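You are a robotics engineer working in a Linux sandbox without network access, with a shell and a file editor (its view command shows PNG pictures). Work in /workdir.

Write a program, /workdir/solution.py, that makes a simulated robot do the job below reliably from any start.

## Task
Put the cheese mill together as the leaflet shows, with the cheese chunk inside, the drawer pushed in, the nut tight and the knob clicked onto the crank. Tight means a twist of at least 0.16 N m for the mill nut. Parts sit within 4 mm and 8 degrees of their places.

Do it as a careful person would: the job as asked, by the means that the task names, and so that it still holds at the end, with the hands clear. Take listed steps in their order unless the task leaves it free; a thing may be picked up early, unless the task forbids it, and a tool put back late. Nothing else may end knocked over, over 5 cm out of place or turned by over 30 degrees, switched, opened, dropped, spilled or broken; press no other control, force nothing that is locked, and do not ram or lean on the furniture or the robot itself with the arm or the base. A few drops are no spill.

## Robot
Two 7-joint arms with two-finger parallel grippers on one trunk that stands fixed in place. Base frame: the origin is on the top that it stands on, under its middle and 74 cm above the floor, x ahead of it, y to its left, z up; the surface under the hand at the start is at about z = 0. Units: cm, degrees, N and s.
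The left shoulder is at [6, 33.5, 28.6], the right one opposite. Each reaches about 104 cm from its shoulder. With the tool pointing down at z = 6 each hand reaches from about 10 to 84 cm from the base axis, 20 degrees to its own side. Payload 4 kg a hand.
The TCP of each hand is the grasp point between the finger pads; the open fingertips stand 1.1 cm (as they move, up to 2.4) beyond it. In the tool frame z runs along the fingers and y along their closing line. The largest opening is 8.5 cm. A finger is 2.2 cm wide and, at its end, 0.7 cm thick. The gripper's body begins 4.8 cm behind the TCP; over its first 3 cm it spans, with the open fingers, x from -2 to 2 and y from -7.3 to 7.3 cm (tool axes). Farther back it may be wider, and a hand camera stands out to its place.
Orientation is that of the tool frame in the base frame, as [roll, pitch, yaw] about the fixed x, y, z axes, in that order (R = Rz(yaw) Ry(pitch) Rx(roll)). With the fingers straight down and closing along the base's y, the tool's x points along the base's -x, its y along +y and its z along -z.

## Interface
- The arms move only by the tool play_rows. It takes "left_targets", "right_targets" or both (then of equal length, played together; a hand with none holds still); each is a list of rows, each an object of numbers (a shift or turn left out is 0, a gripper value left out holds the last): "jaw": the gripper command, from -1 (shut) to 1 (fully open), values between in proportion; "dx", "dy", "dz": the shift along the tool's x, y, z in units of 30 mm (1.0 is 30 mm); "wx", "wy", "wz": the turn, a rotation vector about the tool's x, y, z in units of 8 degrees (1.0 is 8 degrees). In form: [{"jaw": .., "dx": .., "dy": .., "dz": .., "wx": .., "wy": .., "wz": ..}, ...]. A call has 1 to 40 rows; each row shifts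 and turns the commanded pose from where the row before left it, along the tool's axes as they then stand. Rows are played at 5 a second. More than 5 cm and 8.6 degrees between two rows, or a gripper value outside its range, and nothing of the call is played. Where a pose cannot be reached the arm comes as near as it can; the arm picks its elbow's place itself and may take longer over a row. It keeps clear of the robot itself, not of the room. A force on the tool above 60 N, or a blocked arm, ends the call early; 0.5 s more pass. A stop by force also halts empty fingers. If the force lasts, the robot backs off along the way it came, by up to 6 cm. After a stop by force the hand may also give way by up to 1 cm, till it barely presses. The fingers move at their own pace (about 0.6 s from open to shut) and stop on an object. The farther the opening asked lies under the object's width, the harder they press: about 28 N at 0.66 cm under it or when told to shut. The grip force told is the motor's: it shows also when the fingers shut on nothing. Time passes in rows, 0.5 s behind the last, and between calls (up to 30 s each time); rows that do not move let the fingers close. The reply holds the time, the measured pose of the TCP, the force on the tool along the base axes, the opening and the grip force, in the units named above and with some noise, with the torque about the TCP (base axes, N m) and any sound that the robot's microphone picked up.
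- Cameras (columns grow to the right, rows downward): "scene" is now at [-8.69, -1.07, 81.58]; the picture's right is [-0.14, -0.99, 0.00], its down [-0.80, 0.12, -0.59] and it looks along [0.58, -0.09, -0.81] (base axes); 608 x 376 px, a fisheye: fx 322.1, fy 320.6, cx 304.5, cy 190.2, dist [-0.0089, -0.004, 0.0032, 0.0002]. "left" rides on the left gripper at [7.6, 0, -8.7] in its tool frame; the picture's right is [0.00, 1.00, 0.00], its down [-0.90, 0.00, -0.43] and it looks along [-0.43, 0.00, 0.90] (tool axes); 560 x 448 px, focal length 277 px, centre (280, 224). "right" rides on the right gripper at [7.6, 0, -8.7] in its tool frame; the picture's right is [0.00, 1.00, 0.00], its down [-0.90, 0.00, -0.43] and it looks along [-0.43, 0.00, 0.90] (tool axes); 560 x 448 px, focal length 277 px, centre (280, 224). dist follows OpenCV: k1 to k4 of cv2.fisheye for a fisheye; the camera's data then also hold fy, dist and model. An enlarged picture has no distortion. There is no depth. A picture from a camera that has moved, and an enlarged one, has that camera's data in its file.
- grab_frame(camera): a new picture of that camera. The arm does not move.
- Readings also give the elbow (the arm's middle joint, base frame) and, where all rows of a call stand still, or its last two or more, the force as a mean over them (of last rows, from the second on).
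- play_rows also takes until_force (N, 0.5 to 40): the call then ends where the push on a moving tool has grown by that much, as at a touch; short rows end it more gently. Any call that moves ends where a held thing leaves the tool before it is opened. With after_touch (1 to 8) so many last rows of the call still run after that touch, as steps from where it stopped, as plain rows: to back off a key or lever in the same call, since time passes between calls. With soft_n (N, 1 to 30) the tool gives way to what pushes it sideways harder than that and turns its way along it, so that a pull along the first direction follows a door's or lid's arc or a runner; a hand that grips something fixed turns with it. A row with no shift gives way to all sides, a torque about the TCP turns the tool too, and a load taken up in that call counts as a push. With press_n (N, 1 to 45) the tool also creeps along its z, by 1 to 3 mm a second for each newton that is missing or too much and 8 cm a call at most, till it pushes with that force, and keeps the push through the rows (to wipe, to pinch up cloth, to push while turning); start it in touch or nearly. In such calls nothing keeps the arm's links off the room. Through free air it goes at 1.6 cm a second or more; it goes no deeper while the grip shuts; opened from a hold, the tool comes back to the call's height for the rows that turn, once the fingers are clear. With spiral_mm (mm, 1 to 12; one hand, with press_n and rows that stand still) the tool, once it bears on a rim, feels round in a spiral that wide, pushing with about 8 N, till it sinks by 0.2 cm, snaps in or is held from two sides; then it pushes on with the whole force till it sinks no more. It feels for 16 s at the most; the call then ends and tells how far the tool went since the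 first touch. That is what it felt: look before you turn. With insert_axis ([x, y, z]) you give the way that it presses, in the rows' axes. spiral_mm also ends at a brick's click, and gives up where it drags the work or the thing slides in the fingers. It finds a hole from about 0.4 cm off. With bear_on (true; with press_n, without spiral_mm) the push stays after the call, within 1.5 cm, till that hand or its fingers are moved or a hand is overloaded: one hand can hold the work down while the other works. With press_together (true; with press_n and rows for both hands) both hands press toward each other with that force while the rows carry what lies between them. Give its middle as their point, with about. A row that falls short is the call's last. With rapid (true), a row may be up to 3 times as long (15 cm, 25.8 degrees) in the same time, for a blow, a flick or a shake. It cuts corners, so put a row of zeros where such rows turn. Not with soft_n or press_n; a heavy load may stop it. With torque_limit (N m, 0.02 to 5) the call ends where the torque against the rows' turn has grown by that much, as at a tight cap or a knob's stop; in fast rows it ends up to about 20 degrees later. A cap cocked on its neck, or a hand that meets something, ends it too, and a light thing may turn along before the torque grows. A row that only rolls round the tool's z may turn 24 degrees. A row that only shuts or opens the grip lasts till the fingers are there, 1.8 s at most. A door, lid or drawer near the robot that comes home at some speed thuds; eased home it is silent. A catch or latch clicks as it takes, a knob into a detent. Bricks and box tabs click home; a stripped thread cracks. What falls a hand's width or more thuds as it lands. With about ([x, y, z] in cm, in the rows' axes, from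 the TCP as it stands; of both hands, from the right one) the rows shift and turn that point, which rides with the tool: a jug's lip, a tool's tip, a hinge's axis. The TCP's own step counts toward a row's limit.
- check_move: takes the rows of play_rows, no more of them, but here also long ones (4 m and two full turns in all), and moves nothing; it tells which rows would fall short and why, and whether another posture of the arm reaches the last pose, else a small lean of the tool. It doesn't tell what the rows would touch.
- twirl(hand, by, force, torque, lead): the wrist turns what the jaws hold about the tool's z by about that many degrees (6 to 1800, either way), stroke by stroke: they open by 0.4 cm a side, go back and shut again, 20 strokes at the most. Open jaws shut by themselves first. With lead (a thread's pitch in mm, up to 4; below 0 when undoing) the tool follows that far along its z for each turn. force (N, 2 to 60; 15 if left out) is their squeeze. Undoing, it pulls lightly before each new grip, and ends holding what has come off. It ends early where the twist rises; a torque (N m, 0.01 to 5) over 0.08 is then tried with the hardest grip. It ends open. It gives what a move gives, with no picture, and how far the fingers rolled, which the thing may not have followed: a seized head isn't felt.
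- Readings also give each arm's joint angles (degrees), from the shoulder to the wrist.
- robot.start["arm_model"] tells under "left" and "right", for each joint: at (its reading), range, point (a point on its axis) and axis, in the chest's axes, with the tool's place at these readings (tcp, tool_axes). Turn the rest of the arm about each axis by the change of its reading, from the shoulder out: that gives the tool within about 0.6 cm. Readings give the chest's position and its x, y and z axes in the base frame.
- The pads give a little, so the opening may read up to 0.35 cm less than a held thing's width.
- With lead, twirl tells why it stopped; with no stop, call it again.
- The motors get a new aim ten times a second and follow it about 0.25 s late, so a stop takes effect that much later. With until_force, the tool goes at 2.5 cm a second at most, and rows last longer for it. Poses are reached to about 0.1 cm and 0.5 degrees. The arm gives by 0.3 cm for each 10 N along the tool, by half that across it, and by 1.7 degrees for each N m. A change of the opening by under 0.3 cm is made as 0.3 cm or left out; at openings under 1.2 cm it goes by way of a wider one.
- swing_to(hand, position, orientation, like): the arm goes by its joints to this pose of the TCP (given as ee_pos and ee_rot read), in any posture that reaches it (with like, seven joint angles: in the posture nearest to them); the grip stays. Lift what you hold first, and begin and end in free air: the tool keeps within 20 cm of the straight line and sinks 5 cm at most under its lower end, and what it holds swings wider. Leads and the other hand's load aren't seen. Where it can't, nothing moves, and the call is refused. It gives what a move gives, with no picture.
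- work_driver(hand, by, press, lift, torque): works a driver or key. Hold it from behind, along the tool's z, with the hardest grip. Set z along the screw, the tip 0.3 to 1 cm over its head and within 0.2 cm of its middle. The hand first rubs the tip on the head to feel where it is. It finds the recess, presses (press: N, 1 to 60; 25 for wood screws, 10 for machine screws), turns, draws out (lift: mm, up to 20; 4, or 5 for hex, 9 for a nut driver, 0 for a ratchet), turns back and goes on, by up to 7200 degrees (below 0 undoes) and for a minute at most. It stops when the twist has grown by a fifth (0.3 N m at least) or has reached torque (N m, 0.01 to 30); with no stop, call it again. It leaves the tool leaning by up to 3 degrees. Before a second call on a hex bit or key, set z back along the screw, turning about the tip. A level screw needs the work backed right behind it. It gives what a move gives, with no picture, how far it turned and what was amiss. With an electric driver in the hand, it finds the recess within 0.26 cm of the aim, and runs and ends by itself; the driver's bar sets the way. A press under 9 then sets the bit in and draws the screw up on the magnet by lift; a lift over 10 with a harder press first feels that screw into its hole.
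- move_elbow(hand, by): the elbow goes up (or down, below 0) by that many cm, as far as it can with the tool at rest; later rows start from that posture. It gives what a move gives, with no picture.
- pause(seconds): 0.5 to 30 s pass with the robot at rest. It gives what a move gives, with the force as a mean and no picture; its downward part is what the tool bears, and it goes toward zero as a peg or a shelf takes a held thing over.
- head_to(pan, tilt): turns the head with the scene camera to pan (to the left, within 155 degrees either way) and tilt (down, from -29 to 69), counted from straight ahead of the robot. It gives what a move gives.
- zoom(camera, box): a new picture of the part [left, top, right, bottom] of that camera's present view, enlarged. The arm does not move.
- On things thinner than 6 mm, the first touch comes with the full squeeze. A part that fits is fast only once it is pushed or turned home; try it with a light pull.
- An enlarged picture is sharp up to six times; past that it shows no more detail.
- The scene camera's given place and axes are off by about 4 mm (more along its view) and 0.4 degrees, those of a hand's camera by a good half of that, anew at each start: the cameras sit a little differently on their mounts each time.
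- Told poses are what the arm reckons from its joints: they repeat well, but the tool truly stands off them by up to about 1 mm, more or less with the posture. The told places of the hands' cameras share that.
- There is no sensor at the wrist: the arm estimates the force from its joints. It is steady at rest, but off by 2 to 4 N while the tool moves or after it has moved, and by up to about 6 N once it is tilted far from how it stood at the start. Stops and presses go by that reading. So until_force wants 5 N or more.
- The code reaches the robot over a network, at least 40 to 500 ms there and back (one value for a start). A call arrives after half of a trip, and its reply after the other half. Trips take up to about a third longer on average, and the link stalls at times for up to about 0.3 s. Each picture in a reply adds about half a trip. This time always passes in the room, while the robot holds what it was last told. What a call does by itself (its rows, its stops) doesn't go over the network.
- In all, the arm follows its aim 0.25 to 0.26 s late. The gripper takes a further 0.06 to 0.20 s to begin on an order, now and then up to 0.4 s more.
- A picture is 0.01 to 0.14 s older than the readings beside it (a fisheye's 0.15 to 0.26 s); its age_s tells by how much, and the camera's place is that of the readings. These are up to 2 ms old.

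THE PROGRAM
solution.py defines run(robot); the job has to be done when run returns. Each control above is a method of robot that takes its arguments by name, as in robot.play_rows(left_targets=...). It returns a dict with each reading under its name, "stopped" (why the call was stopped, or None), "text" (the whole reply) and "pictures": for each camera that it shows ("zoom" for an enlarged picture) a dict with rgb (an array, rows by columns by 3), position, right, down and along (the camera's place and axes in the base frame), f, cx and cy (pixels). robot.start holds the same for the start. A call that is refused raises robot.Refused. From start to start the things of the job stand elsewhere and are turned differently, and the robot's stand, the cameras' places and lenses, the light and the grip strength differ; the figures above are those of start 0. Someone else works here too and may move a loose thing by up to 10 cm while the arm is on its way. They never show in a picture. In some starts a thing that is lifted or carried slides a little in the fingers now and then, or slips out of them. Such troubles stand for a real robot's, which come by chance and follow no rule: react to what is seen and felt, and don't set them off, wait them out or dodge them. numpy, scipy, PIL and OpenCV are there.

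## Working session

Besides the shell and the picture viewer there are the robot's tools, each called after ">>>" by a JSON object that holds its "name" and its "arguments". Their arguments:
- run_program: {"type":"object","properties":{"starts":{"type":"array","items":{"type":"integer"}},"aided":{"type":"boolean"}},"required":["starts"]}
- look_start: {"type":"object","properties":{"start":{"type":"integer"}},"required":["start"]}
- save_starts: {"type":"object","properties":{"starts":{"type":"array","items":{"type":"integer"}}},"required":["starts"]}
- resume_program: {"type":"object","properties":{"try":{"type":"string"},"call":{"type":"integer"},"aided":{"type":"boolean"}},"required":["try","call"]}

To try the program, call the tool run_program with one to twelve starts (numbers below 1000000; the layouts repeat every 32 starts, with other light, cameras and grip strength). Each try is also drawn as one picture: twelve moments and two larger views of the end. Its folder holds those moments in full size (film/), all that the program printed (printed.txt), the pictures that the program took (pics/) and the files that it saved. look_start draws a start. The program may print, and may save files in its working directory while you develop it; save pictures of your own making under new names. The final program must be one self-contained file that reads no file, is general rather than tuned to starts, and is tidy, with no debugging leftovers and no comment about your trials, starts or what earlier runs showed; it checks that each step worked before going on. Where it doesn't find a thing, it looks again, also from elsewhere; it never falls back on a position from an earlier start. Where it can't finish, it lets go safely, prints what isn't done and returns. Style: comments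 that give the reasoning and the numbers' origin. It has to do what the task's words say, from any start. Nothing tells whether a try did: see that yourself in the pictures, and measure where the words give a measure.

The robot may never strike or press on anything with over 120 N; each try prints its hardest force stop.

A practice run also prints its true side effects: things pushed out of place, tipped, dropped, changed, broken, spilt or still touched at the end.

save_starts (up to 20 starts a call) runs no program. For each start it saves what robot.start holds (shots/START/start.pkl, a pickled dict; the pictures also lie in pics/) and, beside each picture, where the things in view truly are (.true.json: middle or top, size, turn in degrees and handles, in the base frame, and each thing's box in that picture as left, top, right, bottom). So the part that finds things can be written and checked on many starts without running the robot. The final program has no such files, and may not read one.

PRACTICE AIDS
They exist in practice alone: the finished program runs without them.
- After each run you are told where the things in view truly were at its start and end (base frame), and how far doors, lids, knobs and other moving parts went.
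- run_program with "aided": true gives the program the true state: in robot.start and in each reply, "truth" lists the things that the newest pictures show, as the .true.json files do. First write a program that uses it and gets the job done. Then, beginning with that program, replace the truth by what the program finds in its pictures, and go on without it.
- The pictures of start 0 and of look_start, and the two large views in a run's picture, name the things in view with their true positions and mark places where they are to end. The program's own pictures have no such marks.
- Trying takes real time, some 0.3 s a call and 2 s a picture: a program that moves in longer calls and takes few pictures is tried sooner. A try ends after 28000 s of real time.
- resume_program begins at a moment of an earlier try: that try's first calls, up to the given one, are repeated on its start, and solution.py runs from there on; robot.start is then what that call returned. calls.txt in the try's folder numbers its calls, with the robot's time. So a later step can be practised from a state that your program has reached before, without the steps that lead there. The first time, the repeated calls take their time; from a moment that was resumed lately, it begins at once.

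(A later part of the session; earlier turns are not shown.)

```bash
cd /workdir && cat w/src/f_plan.py w/src/g_hand.py
```

```text
# --------------------------------------------------------------------------------- planning

@dataclass
class Grip:
    """A way to take a part, in the part's own frame."""
    point: tuple        # the point that lies between the pads
    width: float
    lines: list         # directions of the closing lines that hold it
    floor: float        # the fingertips stay above this: its flange, or what stands round its seat
    tilts: tuple = ()   # least, best and greatest tilt of the hand at the seat
    leans: tuple = (0, 180)     # it is only for a part that leans by so much

    @property
    def opening(self):
        """The opening with which the part is approached and let go: three times its place's error."""
        return min(self.width + 1.3, WIDEST)

    @property
    def on_wall(self):
        return self.width < 0.6


def across(*angles):
    return [pose(yaw=angle + turn)[:3, 0] for angle in angles for turn in (0, 180)]


ANY, ENDS = across(*range(0, 180, 15)), [(0, 0, 1), (0, 0, -1)]
UPRIGHT, FALLEN, OVERTURNED = (0, 20), (20, 180), (120, 180)
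# A part's first grip takes it to its seat; the others get it out of a tight spot or set it up
# after a fall. At a tilt of 35 to 45 the camera looks straight down, where errors of height do no
# harm, and the spindle passes in front of the gripper. The nut is screwed along the tool.
GRIPS = {
    'drawer': [Grip((0.2, 0, 1.7), 5.8, across(90), 0, (-35, 35, 60)), Grip((2.9, 0, 2.3), 5.8, across(90), 0),
               Grip((-3.78, 0, 2.7), 0.3, across(0), 0.6, leans=UPRIGHT),
               *(Grip((0.3, y, 2.7), 0.3, across(90), 0.6, leans=UPRIGHT) for y in (-2.75, 2.75)),
               *(Grip((0, y, z), 7.9, across(0), 0, leans=FALLEN) for z in (2.6, 0.8) for y in (-2.2, 2.2))],
    'disc': [Grip((0, 0, 1.3), 1.6, ANY, 0.15, (35, 45, 60), UPRIGHT),
             Grip((0, 0, 0.1), 7.4, ANY, 0, leans=OVERTURNED)],
    'cheese': [Grip((0, 0, 2.4), 4.1, across(90), 1.1, (-20, 35, 60)), Grip((0, 0, 2.4), 1.84, across(0), 0)],
    'barrel': [Grip((0, 0, 5.2), 7.4, ANY, 3, (20, 35, 60)), Grip((0, 0, 6.4), 7.4, ANY, 0),
               *(Grip((0, 0, z), 7.4, ANY, 0, leans=FALLEN) for z in (3.5, 0.6)),
               Grip((-2.7, 0, 3.5), 7, ENDS, 0, leans=FALLEN)],
    # Lying, the plate rolls as the fingers shut, until two flats of its hexagon face them.
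    'plate': [Grip((0, 0, 5.5), 1.5, across(0, 60, 120), 4, (0, 35, 60), UPRIGHT),
              *(Grip((0, 0, z), width, ANY, 0, leans=FALLEN) for z, width in ((3.5, 1.6), (5, 1.6), (0.4, 6.3)))],
    'lid': [Grip((0, 0, 2.2), 4.78, ANY, 1.25, (0, 35, 45), UPRIGHT),
            Grip((0, 0, 0.9), 7.52, ANY, 0, leans=FALLEN)],
    # The crank's hub holds firmly only in line with the flats of its hexagon.
    'crank': [Grip((0, 0, 0.8), 2.85, across(60, 120), 0, (0, 0, 20), UPRIGHT),
              *(Grip((x, 0, 0.3), 1.3, across(90), -0.1) for x in (3, 5.4)),
              *(Grip((0, y, 0.5), 1.03, ENDS, 0) for y in (-1, 1))],
    'nut': [Grip((0, 0, 1.2), 2.66, ANY, 0, (0, 0, 0)), Grip((0, 0, 1.6), 2.66, ANY, 0, leans=FALLEN)],
    'knob': [Grip((0, 0, 2.2), 2.5, ANY, 0, (0, 0, 0)), Grip((0, 0, 1.55), 3.1, ENDS, 0)],
}
TILTS = (0, 10, 20, 35, 45, 60, -10, -20, -35, -45)
BITE = 0.9          # the gripped point lies this far behind the fingertips
HOVER = 14          # swings begin and end this far above a part on the table
DRAWER_SLIDE = 2.6  # from a centimetre before the slot to where the fingers must let go ...
DRAWER_PUSH = 6.45  # ... which leaves this much to be pushed
# The cost of a degree of each joint with a part in the hand: joints 5 and 6 tip it.
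CARRYING = np.array([1, 1, 1, 1, 3, 3, 1]) / 600
CEILING, OVERHANG = 90, np.repeat([4, 17], [5, 10])     # for the hand's and the arm's middle line
# What to keep from each thing: about twice the error of its place. The leaflet and the wall
# are at first only known from the head's camera.
MARGINS = {'mill': 0.15, 'leaflet': 3, 'wall': 2.5, 'post': 0.7, 'head': 3, 'left foot': 2, 'right foot': 2}


class Scene:
    """Where the things are believed to be."""

    def __init__(self):
        self.shapes = {**SHAPES, 'mill': MILL, 'leaflet': LEAFLET, 'post': POST, 'head': HEAD,
                       'left foot': ARM_FOOT, 'right foot': ARM_FOOT}
        self.poses = {'post': pose(), 'head': pose()}
        self.margins = dict(MARGINS)
        self.seated, self.handled, self.table = set(), set(), None

    def things(self, but=()):
        return [(self.shapes[name], T) for name, T in self.poses.items() if name not in but]

    def seat(self, name):
        """Where a part belongs. The knob goes with the crank, which can turn."""
        return (self.poses['crank'] @ inv(SEATS['crank']) if name == 'knob' else self.poses['mill']) @ SEATS[name]

    def loose(self):
        return [name for name in ORDER if name in self.poses and name not in self.seated]

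    def clearance(self, balls, skip=(), target=None):
        """The room that each set of balls has beyond the margins, up to 4; below 0 it collides.
        The `target`, a shape with its pose, is what the fingers close round: it has no margin."""
        points, radii = balls[..., :3].reshape(-1, 3), balls[..., 3].ravel()
        # The fingertips may come down to the table; all that is thicker keeps 7 mm from it.
        room = np.where(points[:, 2] < radii + 0.7 * (radii > 1), -1.0, 4.0)
        things = [(self.shapes[name], T, 0.05 if name in self.seated else self.margins.get(name, 0.5))
                  for name, T in self.poses.items() if name not in skip]
        for shape, T, margin in things + ([(*target, 0.05)] if target else []):
            reach = shape.radius + radii + margin + 4
            i = np.flatnonzero(((points - apply(T, shape.middle)) ** 2).sum(1) < reach ** 2)
            room[i] = np.minimum(room[i], shape.distance(T, points[i]) - radii[i] - margin)
        return room.reshape(balls.shape[:-1]).min(-1)


@dataclass
class Grasp:
    name: str
    grip: Grip
    line: np.ndarray
    tilt: float
    slant: float        # how far the way out goes back along the hand as it rises

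    def pose(self, T):
        """The hand's pose on the part when that lies at T."""
        point, t = apply(T, self.grip.point), np.radians(self.tilt)
        # The lower corner of a tilted pad (2.2 wide) keeps 2.5 mm from the floor.
        floor = T[2, 3] + self.grip.floor if lean(T) < 20 else 0
        point[2] = max(point[2], floor + 0.25 + BITE * np.cos(t) + 1.1 * abs(np.sin(t)))
        G = tool(point, bearing(T[:3, :3] @ self.line) + 90, self.tilt)
        return G @ pose((0, 0, BITE - tip_at(self.grip.width)))

    def path(self, T):
        """The way down to it. At its corner the fingertips are 2.5 cm above the part."""
        G = self.pose(T)
        rise = apply(T, SHAPES[self.name].corners)[:, 2].max() + 2.5 - apply(G, (0, 0, tip_at(WIDEST)))[2]
        return path_through(G, (0, 0, rise), (*(-self.slant * G[:2, 2]), HOVER))

    def checks(self, T):
        """The options for the clearance of that way. A grip on a wall puts a finger inside the part."""
        return dict(skip=[self.name], target=None if self.grip.on_wall else (SHAPES[self.name], T))


def path_through(T, *offsets):
    """Poses along straight stretches from T by way of the offsets, reversed so as to end at T."""
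    corners = np.array([(0, 0, 0), *offsets], float)
    shifts = [a + (b - a) * k / 5 for a, b in zip(corners, corners[1:]) for k in range(5)] + [corners[-1]]
    return np.array([moved(T, shift) for shift in shifts[::-1]])


def peek_shift(name, T):
    """The level shift, away from the camera's side, that shows the seat beside the held part."""
    back = unit(np.cross(T[:3, 1], [0, 0, 1]))
    return back * ({'crank': 3.5, 'cheese': 2.0}.get(name) or SHAPES[name].corners[:, 0].max() + 1.6)


def entry_rise(name):
    """How far above its seat a part clears the spindle, even if it has slid down by a centimetre."""
    return SPINDLE_TOP + 1.4 - SEATS[name][2, 3]


@dataclass
class Plan:
    hand: object
    grasp: Grasp
    posture: np.ndarray     # above the part
    stands: list            # the poses in which the part may be put on the table; None for its seat


class Planner:
    def __init__(self, scene, hands):
        self.scene, self.hands = scene, hands

    def other(self, hand):
        return next(h for h in self.hands if h is not hand)

    def effort(self, hand, postures):
        """A cost for the way to each posture, for which the other arm has to be folded away."""
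        way = np.abs(postures - hand.q)
        return (way @ CARRYING if hand.holds else way.max(1) / 300) + np.abs(self.other(hand).q - PARKED).max() / 300

    def room(self, hand, q, balls=None, beside=PARKED, **options):
        """Clearance of the arm, and of the balls at its tool, in each posture: from the things,
        from its own upper arm and from the other arm, which stands in the posture `beside`."""
        T, spine = hand.arm.spine(q)
        other = self.other(hand).arm.spine(beside[None])[1][0]
        # The tubes have a radius of 4.6 and the hand of about 8; the rest is a margin.
        tubes = np.concatenate([spine, np.full((*spine.shape[:2], 1), 6)], 2)
        front = tubes[:, 4:8] if balls is None else np.concatenate([tubes[:, 4:8], placed(balls, T)], 1)
        # The elbow has to pass a wall as near as the shoulder stands, so it asks for no room to spare.
        elbow = 4 * (self.scene.clearance(tubes[:, 8:13], **options) + 0.5)
        folded = np.linalg.norm(spine[:, :3, None] - spine[:, None, 10:], axis=3).min((1, 2))
        crossed = np.linalg.norm(spine[:, :, None] - other, axis=3).min((1, 2))
        # Only the space over the table is known to be free, up to where the folded arms stand.
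        within = (CEILING - spine[..., 2]).min(1)
        if self.scene.table:
            within = np.minimum(within, (self.scene.table.margin(spine) + OVERHANG).min(1))
        return np.min([self.scene.clearance(front, **options), elbow, folded - 16, crossed - 16, within], 0)

    def stations(self, paths, opening, hands, **options):
        """For each hand, the postures from which rows can follow the paths without touching
        anything: their path numbers, costs and joint angles."""
        room = self.scene.clearance(placed(hand_balls(opening), paths), **options).min(1)
        free = np.flatnonzero(room > 0)
        found = {}
        for hand in hands:
            allowed = np.array([i for i in free if not hand.was_refused(paths[i, 0])], int)
            index, start = hand.arm.postures(paths[allowed, 0])
            index, q = allowed[index], start
            good, cost, least = np.ones(len(q), bool), np.zeros(len(q)), room[index]
            for k in np.linspace(0, paths.shape[1] - 1, 4).round().astype(int):
                q, miss = hand.arm.approach(q, paths[index, k], 5 if k else 1)
                good &= (miss < 0.1) & (hand.arm.slack(q).min(1) > 5)
                cost = np.maximum(cost, hand.arm.strain(q))
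                least = np.minimum(least, self.room(hand, q, **options))
            good &= least > 0
            found[hand] = index[good], (cost + 0.4 * (2.5 - least).clip(0))[good], start[good]
        return found

    def can_follow(self, hand, path, opening, **options):
        """Whether rows can follow a path from where the hand is."""
        q = [hand.q[None]]
        for T in path:
            q.append(hand.arm.approach(q[-1], T[None], 4)[0])
        q = np.vstack(q[1:])
        return (gap_between(hand.arm.pose_at(q[-1]), path[-1])[0] < 0.1 and hand.arm.slack(q).min() > 2
                and self.room(hand, q, hand_balls(opening), **options).min() > -0.2)

    def routes(self, hand, start, end, balls, **options):
        """Lists of postures between which joint motion keeps 2 cm more than the margins (or what
        the ends keep): the direct way first, then ways by one posture in between."""
        need = min(2.0, self.room(hand, np.array([start, end]), balls, **options).min()) - 0.4

        def clear(a, b):
            q = np.linspace(a, b, 3 + int(np.abs(b - a).max() / 3))
            return self.room(hand, q, balls, **options).min() > need

        if clear(start, end):
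            yield [end]
        middle, random = (start + end) / 2, np.random.default_rng(0)
        vias = middle + random.normal(size=(120, 7)) * random.uniform(8, 45, (120, 1))
        vias = np.vstack([vias, np.linspace(middle, PARKED, 5)[1:]])
        vias = vias[(hand.arm.slack(vias).min(1) > 5) & (self.room(hand, vias, balls, **options) > 2)]
        for via in sorted(vias, key=lambda q: np.abs(q - middle).sum()):
            if not hand.was_refused(hand.arm.pose_at(via)) and clear(start, via) and clear(via, end):
                yield [via, end]

    def reach(self, paths, opening, hands, costs=None, **options):
        """The cheapest (hand, path, posture) that a hand can get to, or None."""
        choices = []
        for hand, (index, cost, q) in self.stations(np.array(paths), opening, hands, **options).items():
            cost = cost + self.effort(hand, q) + (0 if costs is None else np.array(costs)[index])
            choices += [(c, hand, paths[i], posture) for c, i, posture in zip(cost, index, q)]
        choices.sort(key=lambda c: c[0])
        return next(((hand, path, q) for _, hand, path, q in choices[:12]
                     if any(self.routes(hand, hand.q, q, hand.balls()))), None)

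    def delivery(self, name, T, to_seat):
        """The hand's way to the pose T, in which it lets go of a part."""
        if not to_seat:
            return path_through(T, (0, 0, HOVER))
        if name == 'drawer':
            out = self.scene.poses['mill'][:3, 0] * DRAWER_SLIDE
            return path_through(T, out, out + [0, 0, HOVER])
        up = np.array([0, 0, entry_rise(name)])
        return path_through(T, up, up + peek_shift(name, T) + [0, 0, 0.6])

    def picks(self, name, grip, T):
        """The grasps of one grip on a part that lies at T, and the hands' stations for them; or None."""
        grasps = [Grasp(name, grip, line, tilt, slant)
                  for line in grip.lines if abs(T[2, :3] @ line) < 0.15 and grip.leans[0] <= lean(T) <= grip.leans[1]
                  for tilt in TILTS if abs(tilt) <= 20 or not grip.on_wall
                  for slant in ((0, 10) if abs(tilt) >= 20 else (0,))]
        if not grasps:
            return None
        paths = np.array([grasp.path(T) for grasp in grasps])
        # The lifted part has to get out along the same way, no closer to anything than it lies.
        load = placed(load_balls(name, np.eye(4)), paths @ inv(paths[:, -1:]) @ T)
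        room = self.scene.clearance(load + [0, 0, 0.5, 0], skip=[name])
        free = np.flatnonzero(room.min(1) > np.minimum(room[:, -1], 0) - 0.4)
        grasps = [grasps[i] for i in free]
        stations = grasps and self.stations(paths[free], grip.opening, self.hands, **grasps[0].checks(T))
        return (grasps, stations) if grasps and any(len(s[0]) for s in stations.values()) else None

    def transfer(self, T, picks, goals, to_seat):
        """The cheapest plan that takes a part from T to one of the goals by one of the picks, or None."""
        grasps, starts = picks
        name, grip = grasps[0].name, grasps[0].grip
        # Over the table the hand may also be rolled, by up to 50 degrees.
        least, best, most, roll = (*grip.tilts, 0.15) if to_seat else (-60, 0, 75, 0.77)
        ends, pairs = {}, []
        for i in np.unique(np.concatenate([index for index, _, _ in starts.values()])):
            held = inv(T) @ grasps[i].pose(T)
            for E in (goal @ held for goal in goals):
                tilt = np.degrees(np.arctan2(E[2, 0], -E[2, 2]))
                if least - 3 < tilt < most + 3 and abs(E[2, 1]) < roll:
                    k = ends.setdefault(tuple(np.round(E[:3].ravel(), 2)), (len(ends), E))[0]
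                    pairs.append((i, k, abs(tilt - best) / 40 + 0.3 * (grasps[i].tilt < 0) + grasps[i].slant / 50))
        if not pairs:
            return None
        table = np.full((len(grasps), len(ends)), np.inf)
        for i, k, cost in pairs:
            table[i, k] = cost
        paths = np.array([self.delivery(name, E, to_seat) for _, E in ends.values()])
        hands, choices = [hand for hand in self.hands if len(starts[hand][0])], []
        for hand, (k, end_cost, end) in self.stations(paths, grip.opening, hands, skip=[name]).items():
            i, cost, start = starts[hand]
            total = (table[np.ix_(i, k)] + (cost + self.effort(hand, start))[:, None] + end_cost
                     + np.abs(start[:, None] - end) @ CARRYING)
            for a, b in zip(*np.unravel_index(np.argsort(total, None)[:4], total.shape)):
                if total[a, b] < np.inf:
                    choices.append((total[a, b], hand, grasps[i[a]], start[a], end[b]))
        for _, hand, grasp, start, end in sorted(choices, key=lambda c: c[0]):
            balls = np.vstack([hand_balls(grip.width), load_balls(name, inv(grasp.pose(T)) @ T)])
            if (any(self.routes(hand, hand.q, start, hand_balls(grip.opening)))
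                    and any(self.routes(hand, start, end, balls, skip=[name]))):
                return Plan(hand, grasp, start, None if to_seat else goals)
        return None


# ------------------------------------------------------------------------- working one hand

CAMERA = pose((7.6, 0, -8.7), pitch=-25.5) @ pose(yaw=90)   # right, down, along in the tool frame
TOUCH = 7           # N; the force reading is off by up to 4 N while the arm moves


class Hand:
    """One arm's controls, with its latest readings."""

    def __init__(self, robot, side, chest):
        self.robot, self.side = robot, side
        self.arm = Arm(robot.start['arm_model'][side], chest)
        self.mount = np.eye(4)      # the error of the camera's told place, in the tool frame
        self.refused = []           # poses to which the robot found no way
        self.holds, self.grip, self.in_hand = None, None, None
        self.sound = ''             # the last thing that the microphone picked up
        self.read(robot.start)
        self.aim = self.pose

    def read(self, reply):
        roll, pitch, yaw = reply[f'{self.side}_ee_rot']
        self.pose = pose(reply[f'{self.side}_ee_pos'], yaw, pitch, roll)
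        self.q = np.array(reply[f'{self.side}_joint angles'], float)
        self.force = np.array(reply[f'{self.side}_contact_force'], float)
        self.opening = reply[f'{self.side}_opening']
        return reply

    def call(self, control, **arguments):
        reply = self.read(getattr(self.robot, control)(**arguments))
        self.sound = next((line for line in reply['text'].splitlines() if line.startswith('heard')), self.sound)
        if self.holds and (self.opening < self.grip.width - 0.8 or 'left the tool' in (reply['stopped'] or '')):
            name, self.holds = self.holds, None
            raise Lost(f'the {name} slipped out of the fingers')
        return reply

    def play(self, rows, **options):
        """Play any number of rows; gives the last reply."""
        for k in range(0, len(rows), 40):
            reply = self.call('play_rows', **{f'{self.side}_targets': rows[k:k + 40]}, **options)
            if reply['stopped']:
                break
        return reply

    def line(self, target, step=2.0, **options):
        """Go straight to a pose in rows of `step` cm and at most 5 degrees."""
        start = self.pose.copy()
        # The wrist sticks within 0.4 degrees of its aim; correcting that would only shake it.
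        if gap_between(start, self.aim)[1] < 1:
            start[:3, :3] = self.aim[:3, :3]
        self.aim = target
        length, angle = gap_between(start, target)
        count = int(np.ceil(max(length / step, angle / 5, 1)))
        turn = twist_between(start, target)[3:] / count
        shift = (target[:3, 3] - start[:3, 3]) / count
        rows = []
        for k in range(count):
            axes = twisted(start, np.r_[0, 0, 0, k * turn])[:3, :3]
            values = np.r_[shift @ axes / 3, np.degrees(turn) / 8]
            rows.append(dict(zip(('dx', 'dy', 'dz', 'wx', 'wy', 'wz'), map(float, values))))
        return self.play(rows, **options)

    def go(self, target, step=2.0):
        """Go to a pose through free air."""
        # After a press, the first centimetres of a move only take the load off the arm.
        for _ in range(2):
            reply = self.line(target, step)
            length = gap_between(self.pose, target)[0]
            if reply['stopped'] or length < 0.4:
                break
        if reply['stopped'] or length > 1:
            raise Trouble(f'the {self.side} arm stopped {length:.1f} cm short: {reply["stopped"]}')

    def settle(self, target, point=(0, 0, 0), within=0.04):
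        """Bring a point that rides with the tool onto the vertical through its target. The
        joints stick and slip by about 1 mm, so only part of each miss is made up."""
        for _ in range(6):
            miss = apply(target, point) - apply(self.pose, point)
            if np.linalg.norm(miss * [1, 1, 0.4]) < within:
                break
            self.line(moved(target, self.pose[:3, 3] + 0.7 * miss - target[:3, 3]))

    def jaw(self, opening):
        self.play([{'jaw': float(np.clip(2 * opening / WIDEST - 1, -1, 1))}])

    def swing(self, end):
        """Go by the joints to a posture. The robot wants the tool to stay within 20 cm of the
        straight line and to sink by 5 cm at most, so a longer arc is made in halves."""
        start = self.q
        way = self.arm.forward(np.linspace(start, end, 15))[0][:, :3, 3]
        bulge = np.linalg.norm(way - np.linspace(way[0], way[-1], 15), axis=1).max()
        if bulge > 14 or way[:, 2].min() < min(way[0, 2], way[-1, 2]) - 3:
            self.swing((start + end) / 2)
            self.swing(end)
            return
        T = self.arm.pose_at(end)
        angles = Rotation.from_matrix(T[:3, :3]).as_euler('xyz', degrees=True)
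        try:
            reply = self.call('swing_to', hand=self.side, position=T[:3, 3].tolist(),
                              orientation=angles.tolist(), like=end.tolist())
        except self.robot.Refused as refusal:
            raise Barred(f'the {self.side} arm refused a swing: {refusal}') from None
        self.aim = T
        if reply['stopped'] or np.abs(self.q - end).max() > 12:
            self.refused.append(T)
            raise Trouble(f'the {self.side} arm did not end its swing: {reply["stopped"]}')

    def was_refused(self, T):
        return any(length < 6 and angle < 40 for length, angle in (gap_between(T, U) for U in self.refused))

    def balls(self):
        balls = hand_balls(self.opening)
        return np.vstack([balls, load_balls(self.holds, self.in_hand)]) if self.holds else balls

    def look(self, point=None, radius=None):
        """A picture from the hand's camera: all of it, or enlarged around a point."""
        if point is None:
            picture = self.robot.grab_frame(camera=self.side)['pictures'][self.side]
        else:
            x, y, depth = apply(inv(self.pose @ CAMERA), point)
            box = window(np.array([280, 224]) + 277 * np.array([x, y]) / depth, 277 * radius / depth, (560, 448))
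            picture = self.robot.zoom(camera=self.side, box=box)['pictures']['zoom']
        return View(picture, self.pose @ self.mount @ inv(self.pose), [(finger_shape(self.opening), self.pose)])


def window(centre, radius, size):
    """A zoom box of the picture's proportions that holds a circle; pictures are sharp up to 6 times."""
    size = np.array(size)
    half = size / size.min() * np.clip(radius, size.min() / 12, size.min() / 2)
    centre = np.clip(centre, half, size - half)
    return [int(round(v)) for v in (*(centre - half), *(centre + half))]


def mount_error(tools, fits):
    """The error of a hand camera's told place, and the mill's pose, from fits of the mill in
    pictures taken at several rolls of the hand: the error turns with the hand, the mill does not."""
    upright = pose((*fits[0].pose[:2, 3], 0), bearing(fits[0].pose[:, 0]))
    # The task gives the camera's error as about 2 mm and 0.2 degrees; the mill stands on z = 0.
    sigma = np.r_[[0.2] * 3, np.radians([0.2] * 3), 10, 10, 0.03, np.radians([0.15, 0.15, 20])]
    roots = [np.linalg.cholesky(fit.info + 1e-6 * np.eye(6)).T for fit in fits]

    def unpack(x):
        return twisted(CAMERA, x[:6]) @ inv(CAMERA), twisted(upright, x[6:])

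    def misses(x):
        mount, mill = unpack(x)
        return np.concatenate([x / sigma] + [root @ twist_between(fit.pose, T @ inv(mount) @ inv(T) @ mill)
                                             for T, fit, root in zip(tools, fits, roots)])

    return unpack(least_squares(misses, np.zeros(12), x_scale=sigma).x)
```

```bash
cd /workdir && cat w/src/h_survey.py
```

```text
# ------------------------------------------------------------------- keeping track of things

# Parts of the head's fisheye picture (608 x 376) that, enlarged, cover the table before it.
HEAD_BOXES = ([70, 60, 370, 360], [240, 60, 540, 360], [190, 30, 420, 260])
SURE = 0.5      # a fit counts when this share of its outline lies on edges in the picture


def turns_of(name, T, roughly):
    """The turns worth trying when a part is fitted again; from afar its two ends may be mixed up."""
    period = period_of(name, T)
    if period == 60 and roughly:
        return range(-24, 25, 8)
    return (0,) if not period else (0, -8, 8, 180, 172, 188) if roughly else (0, -8, 8)


def fit_lying(view, name, T, reach, others, roughly=False):
    """Fit a part that lies within `reach` of T. On its side, a round part rocks by some degrees,
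    and the knob may have tipped from its head onto its neck."""
    starts, loose = [T], {}
    if 45 < lean(T) < 160:
        starts += [settled(name, T, R) for R in RESTS[name] if roughly and 10 < abs(lean(R) - lean(T)) < 30]
        loose = dict(height=0.08, tip=4)
    best = likeliest(locate([view], SHAPES[name], U, reach, turns_of(name, U, roughly), others, **loose)
                     for U in starts)
    best.pose = spun_like(name, best.pose, T)
    return best


def homes(name, seat):
    """The poses of a part in its seat. Until the nut holds it, the crank may tip over the edge of the lid's boss."""
    return [seat @ pose((2.4, 0, 0), pitch=sag) @ pose((-2.4, 0, 0)) for sag in (0, 7, 14)[:3 if name == 'crank' else 1]]


def is_home(name, T, seat):
    """Whether a part that is seen at T is in its seat: the task's 4 mm and 8 degrees, and the error of a fit."""
    gaps = [gap_between(spun_like(name, T, home), home) for home in homes(name, seat)]
    return any(length < 0.5 and angle < 10 for length, angle in gaps)


def is_apart(point, parts):
    """Whether a point is too far from all these (name, pose) to be one of them."""
    return all(np.linalg.norm((point - middle_of(name, T))[:2]) > 2.5 for name, T in parts)


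def claim(candidates, taken):
    """Give each name its best candidate, the surest first, so that no spot is given twice."""
    chosen = {}
    for _, name, T in candidates:
        if name not in chosen and is_apart(middle_of(name, T), {**taken, **chosen}.items()):
            chosen[name] = T
    return chosen


class Workplace:
    """The two hands and the head, with what they know of the table."""

    def __init__(self, robot):
        self.robot, self.scene = robot, Scene()
        chest = np.eye(4)
        chest[:3] = np.c_[np.transpose(robot.start['chest axes']), robot.start['chest position']]
        self.hands = [Hand(robot, side, chest) for side in ('left', 'right')]
        for hand in self.hands:
            self.scene.poses[f'{hand.side} foot'] = pose((*hand.arm.points[0, :2], 0))
        self.planner = Planner(self.scene, self.hands)

    def travel(self, hand, q):
        """Bring a hand to a posture, with the other one folded away."""
        other = self.planner.other(hand)
        if q is not PARKED:
            self.travel(other, PARKED)
        if np.abs(hand.q - q).max() < 3:
            return
        for skipped in (0, 2, 9):
            route = next(itertools.islice(self.planner.routes(hand, hand.q, q, hand.balls(), beside=other.q),
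                                          skipped, None), None)
            if route is None:
                break
            try:
                for posture in route:
                    hand.swing(posture)
                return
            except Barred:
                continue
        hand.refused.append(hand.arm.pose_at(q))
        raise Barred(f'there is no free way for the {hand.side} arm')

    def head_views(self, pan, tilt):
        for hand in self.hands:
            self.travel(hand, PARKED)
        self.robot.head_to(pan=pan, tilt=tilt)
        return [self.head_zoom(box) for box in HEAD_BOXES]

    def head_zoom(self, box):
        arms = [link for hand in self.hands for link in hand.arm.links(hand.q)]
        fixtures = [(self.scene.shapes[n], self.scene.poses[n]) for n in ('post', 'left foot', 'right foot')]
        return View(self.robot.zoom(camera='scene', box=box)['pictures']['zoom'], blockers=arms + fixtures)

    def find_furniture(self, views):
        """Find the table, the mill, the leaflet and the wall behind it."""
        scene = self.scene
        scene.table = Table(views)
        finders = [Finder(view, scene.table) for view in views]
        for name in ('mill', 'leaflet'):
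            shape = scene.shapes[name]
            found = [f for finder in finders for f in finder.find(name, shape, [(pose(), 360)], 3)]
            if name == 'leaflet':
                # It is put up to be read from the mill's side.
                found = [f for f in found if apply(inv(f[1]), scene.poses['mill'][:3, 3])[0] > 0]
            if not found:
                raise Trouble(f'the {name} is not in view')
            T = max(found, key=lambda f: f[0])[1]
            view = max(views, key=lambda v: v.inside(v.project(apply(T, shape.points))).mean() + v.f / 1e4)
            # The mill looks much the same from its four sides.
            turns, reach = ((0, 90, 180, 270), 1) if name == 'mill' else ((0,), 4)
            fits = [locate([view], shape, T @ pose(yaw=turn), reach, (0, -3, 3)) for turn in turns]
            scene.poses[name] = max(fits, key=lambda f: f.support).pose
        scene.shapes['wall'], scene.poses['wall'] = scene.table.wall_behind(scene.poses['leaflet'])

    def candidates(self, views, names):
        """(score, name, pose) for what looks like the named parts, the best first."""
        scene, found = self.scene, []
        finders = [Finder(view, scene.table, scene.things(but=('head', 'wall', *names))) for view in views]
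        for name, finder in itertools.product(names, finders):
            # The parts are laid out upright, but for the knob, which lies on its side.
            rests = RESTS[name] if name in scene.handled else [RESTS[name][name == 'knob']]
            found += [(score, name, T) for score, T in
                      finder.find(name, SHAPES[name], [(R, period_of(name, R)) for R in rests]) if score > 0.35]
        return sorted(found, key=lambda c: -c[0])

    def spot(self, views, names):
        """Note where the named parts are, as far as the views show them."""
        if names:
            taken = {name: self.scene.poses[name] for name in self.scene.loose() if name not in names}
            self.scene.poses.update(claim(self.candidates(views, names), taken))

    def watch(self, hand):
        """Check the loose parts that the hand's camera shows well; any of them may have been moved."""
        view, doubtful = hand.look(), self.missing()
        for name in self.scene.loose():
            shape, T = SHAPES[name], self.scene.poses[name]
            others = self.scene.things(but=(name, 'head'))
            shown = len(seen_edges(view, shape, T, others)) / len(shape.edges(T, view.eye))
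            if shown > 0.6 and np.linalg.norm(T[:3, 3] - view.eye) < 45:
                fit = fit_lying(view, name, T, 2, others, roughly=True)
                if fit.support > SURE + 0.05:
                    self.scene.poses[name] = fit.pose
                else:
                    doubtful.append(name)
        self.spot([view], doubtful)

    def face(self, point, distance, tilts, headings=range(0, 360, 30)):
        """Bring the camera of whichever hand gets there best to face a point; gives that hand or None."""
        poses = [tool((0, 0, 0), heading, tilt) for tilt in tilts for heading in headings]
        paths = [moved(T, point - apply(T @ CAMERA, (0, 0, distance)))[None] for T in poses]
        for _ in range(3):
            choice = self.planner.reach(paths, WIDEST, self.hands, np.arange(len(paths)) // len(headings) / 2)
            if choice is None:
                break
            hand, _, posture = choice
            hand.jaw(WIDEST)
            with contextlib.suppress(Barred):
                self.travel(hand, posture)
                return hand
        return None

    def sights(self, point, radius, hand=None):
        """Close pictures of a point, each from a new side; with a hand, the first from where that is."""
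        headings = np.arange(0, 360, 30)
        for _ in range(3):
            hand = hand or self.face(point, 27, (0, 20, 35, 50), headings) or self.face(point, 40, (20, 45, 65), headings)
            if hand:
                yield hand.look(point, radius)
                hand, headings = None, bearing(hand.pose[:, 0]) + np.array([50, 70, 90, 110, -50, -70, -90, -110])

    def identify(self, name, point):
        """Look closely at a point from two sides, to tell whether the part is there and how it lies."""
        scene, shape = self.scene, SHAPES[name]
        views = list(itertools.islice(self.sights(point, shape.radius + 3), 2))
        fit = len(views) == 2 and fit_fallen(views, name, point, scene.table, scene.things(but=['head']))
        if fit and fit.support > SURE + 0.05:
            scene.poses[name] = fit.pose
        return name in scene.poses

    def outlooks(self, near):
        """Views of the table: of the place where a part was last, then from the head, then from
        the hands over all those stretches that the arms' feet or tall things may hide."""
        scene = self.scene
        hand = self.face(near * [1, 1, 0], 40, (25, 45, 65))
        if hand:
            yield [hand.look()]
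        yield self.head_views(0, 58)
        grid = itertools.product(*(np.linspace(18 - h, h - 18, int(np.ceil(h / 17))) for h in scene.table.half))
        for spot in sorted(apply(scene.table.pose, [(x, y, 0) for x, y in grid]), key=lambda p: np.linalg.norm(p - near)):
            hand = self.face(spot, 40, (25, 45, 65))
            if hand:
                yield [hand.look()]

    def search_for(self, name, last=None):
        """Find a part that has fallen, has been moved or has not been seen yet; False if it is nowhere."""
        scene, tried = self.scene, []
        near = scene.poses.pop(name, scene.poses['mill'] if last is None else last)[:3, 3]
        # What slips over the mill may hang on the spindle.
        if name in scene.handled and np.linalg.norm((near - scene.seat(name)[:3, 3])[:2]) < 6:
            T = self.see_at_mill(name)
            if T is not None:
                scene.poses[name] = T
                return True
        for views in self.outlooks(near):
            self.spot(views, [other for other in self.missing() if other != name])
            for _, _, T in self.candidates(views, [name])[:4]:
                point = middle_of(name, T)
                if is_apart(point, tried + [(other, scene.poses[other]) for other in scene.loose()]):
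                    tried.append((name, T))
                    if self.identify(name, point):
                        return True
        return False

    def measure_leaflet(self):
        """Parts may lie close under the leaflet, so a hand's camera measures it more finely."""
        scene, T = self.scene, self.scene.poses['leaflet']
        hand = self.face(apply(T, (-4, 0, 8)), 42, (60, 45, 75), bearing(-T[:, 0]) + np.arange(-45, 46, 15))
        if hand:
            fit = locate([hand.look()], LEAFLET, T, 3, (0, -3, 3), scene.things(but=('leaflet', 'head')), level=3)
            if fit.support > SURE:
                scene.poses['leaflet'], scene.margins['leaflet'] = fit.pose, 1

    def missing(self):
        return [name for name in ORDER if name not in self.scene.poses]

    def survey(self):
        # The hands start low over the table; no thing on it is over 27 cm high.
        for hand in self.hands:
            hand.go(raised(hand.pose, max(40 - hand.pose[2, 3], 0)))
        views = self.head_views(0, 58)
        self.find_furniture(views)
        self.spot(views, ORDER)
        for hand in self.hands:
            self.calibrate(hand)
        self.measure_leaflet()

    def calibrate(self, hand):
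        """Measure the mill, and the error of the hand's camera, from three sides."""
        above = self.scene.poses['mill'][:3, 3] + [0, 0, SPINDLE_TOP + 7]
        paths = [np.array([tool(above, heading + roll) for roll in (-90, -45, 0, 45, 90, 45, 0)])
                 for heading in range(0, 360, 30)]
        choice = self.planner.reach(paths, WIDEST, [hand])
        if choice is None:
            raise Trouble(f'the {hand.side} hand cannot look at the mill')
        _, path, q = choice
        hand.jaw(WIDEST)
        self.travel(hand, q)
        hand.mount, tools, fits = np.eye(4), [], []
        for T in path[:5:2]:
            hand.go(T)
            mill, others = self.scene.poses['mill'], self.scene.things(but=('mill', 'head'))
            view = hand.look(apply(mill, (1, 0, 5)), 11)
            fit = locate([view], MILL, mill, 1.5, (0, -2, 2), others, height=0.3, tip=0.5)
            if fit.support < SURE:
                raise Trouble('the mill is not where the head saw it')
            tools.append(hand.pose)
            fits.append(fit)
        hand.mount, self.scene.poses['mill'] = mount_error(tools, fits)

    def inspect(self, hand, name, reach, roughly=False):
        """Fit a part in an enlarged picture, within `reach` of where it is believed to be."""
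        T = self.scene.poses[name]
        view = hand.look(middle_of(name, T), SHAPES[name].radius + reach + 0.3)
        return fit_lying(view, name, T, reach, self.scene.things(but=(name, 'head')), roughly)

    def see_at_mill(self, name, hand=None):
        """Look for a part in and round its seat, from more sides as long as there is doubt; gives
        its pose or None. One picture does not tell a part's height, so it is only enough
        when it is taken by the hand that has just felt the part into its seat."""
        shape, seat, views, fit = SHAPES[name], self.scene.seat(name), [], None
        others = self.scene.things(but=(name, 'head'))
        # An empty seat has edges much like those of its part, so sight alone has to be surer.
        sure = SURE if hand else SURE + 0.2
        for view in self.sights(middle_of(name, seat), shape.radius + (1.2 if hand else 3), hand):
            views.append(view)
            starts = homes(name, seat)
            if len(views) > 1:
                turns = range(0, PERIOD.get(name, 1), 10)
                starts += [U for rise in (0, 0.8, 1.6) for U in search(view, shape, raised(seat, rise), 2, turns, others)]
            fits = [refine(views, shape, U, looseness(U, level=0.3, height=0.3, tip=3), 0.3, others) for U in starts]
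            fit = likeliest(fits)
            if fit.support > sure and (is_home(name, fit.pose, seat) if hand else len(views) > 1):
                break
        return fit.pose if fit and fit.support > sure else None
```

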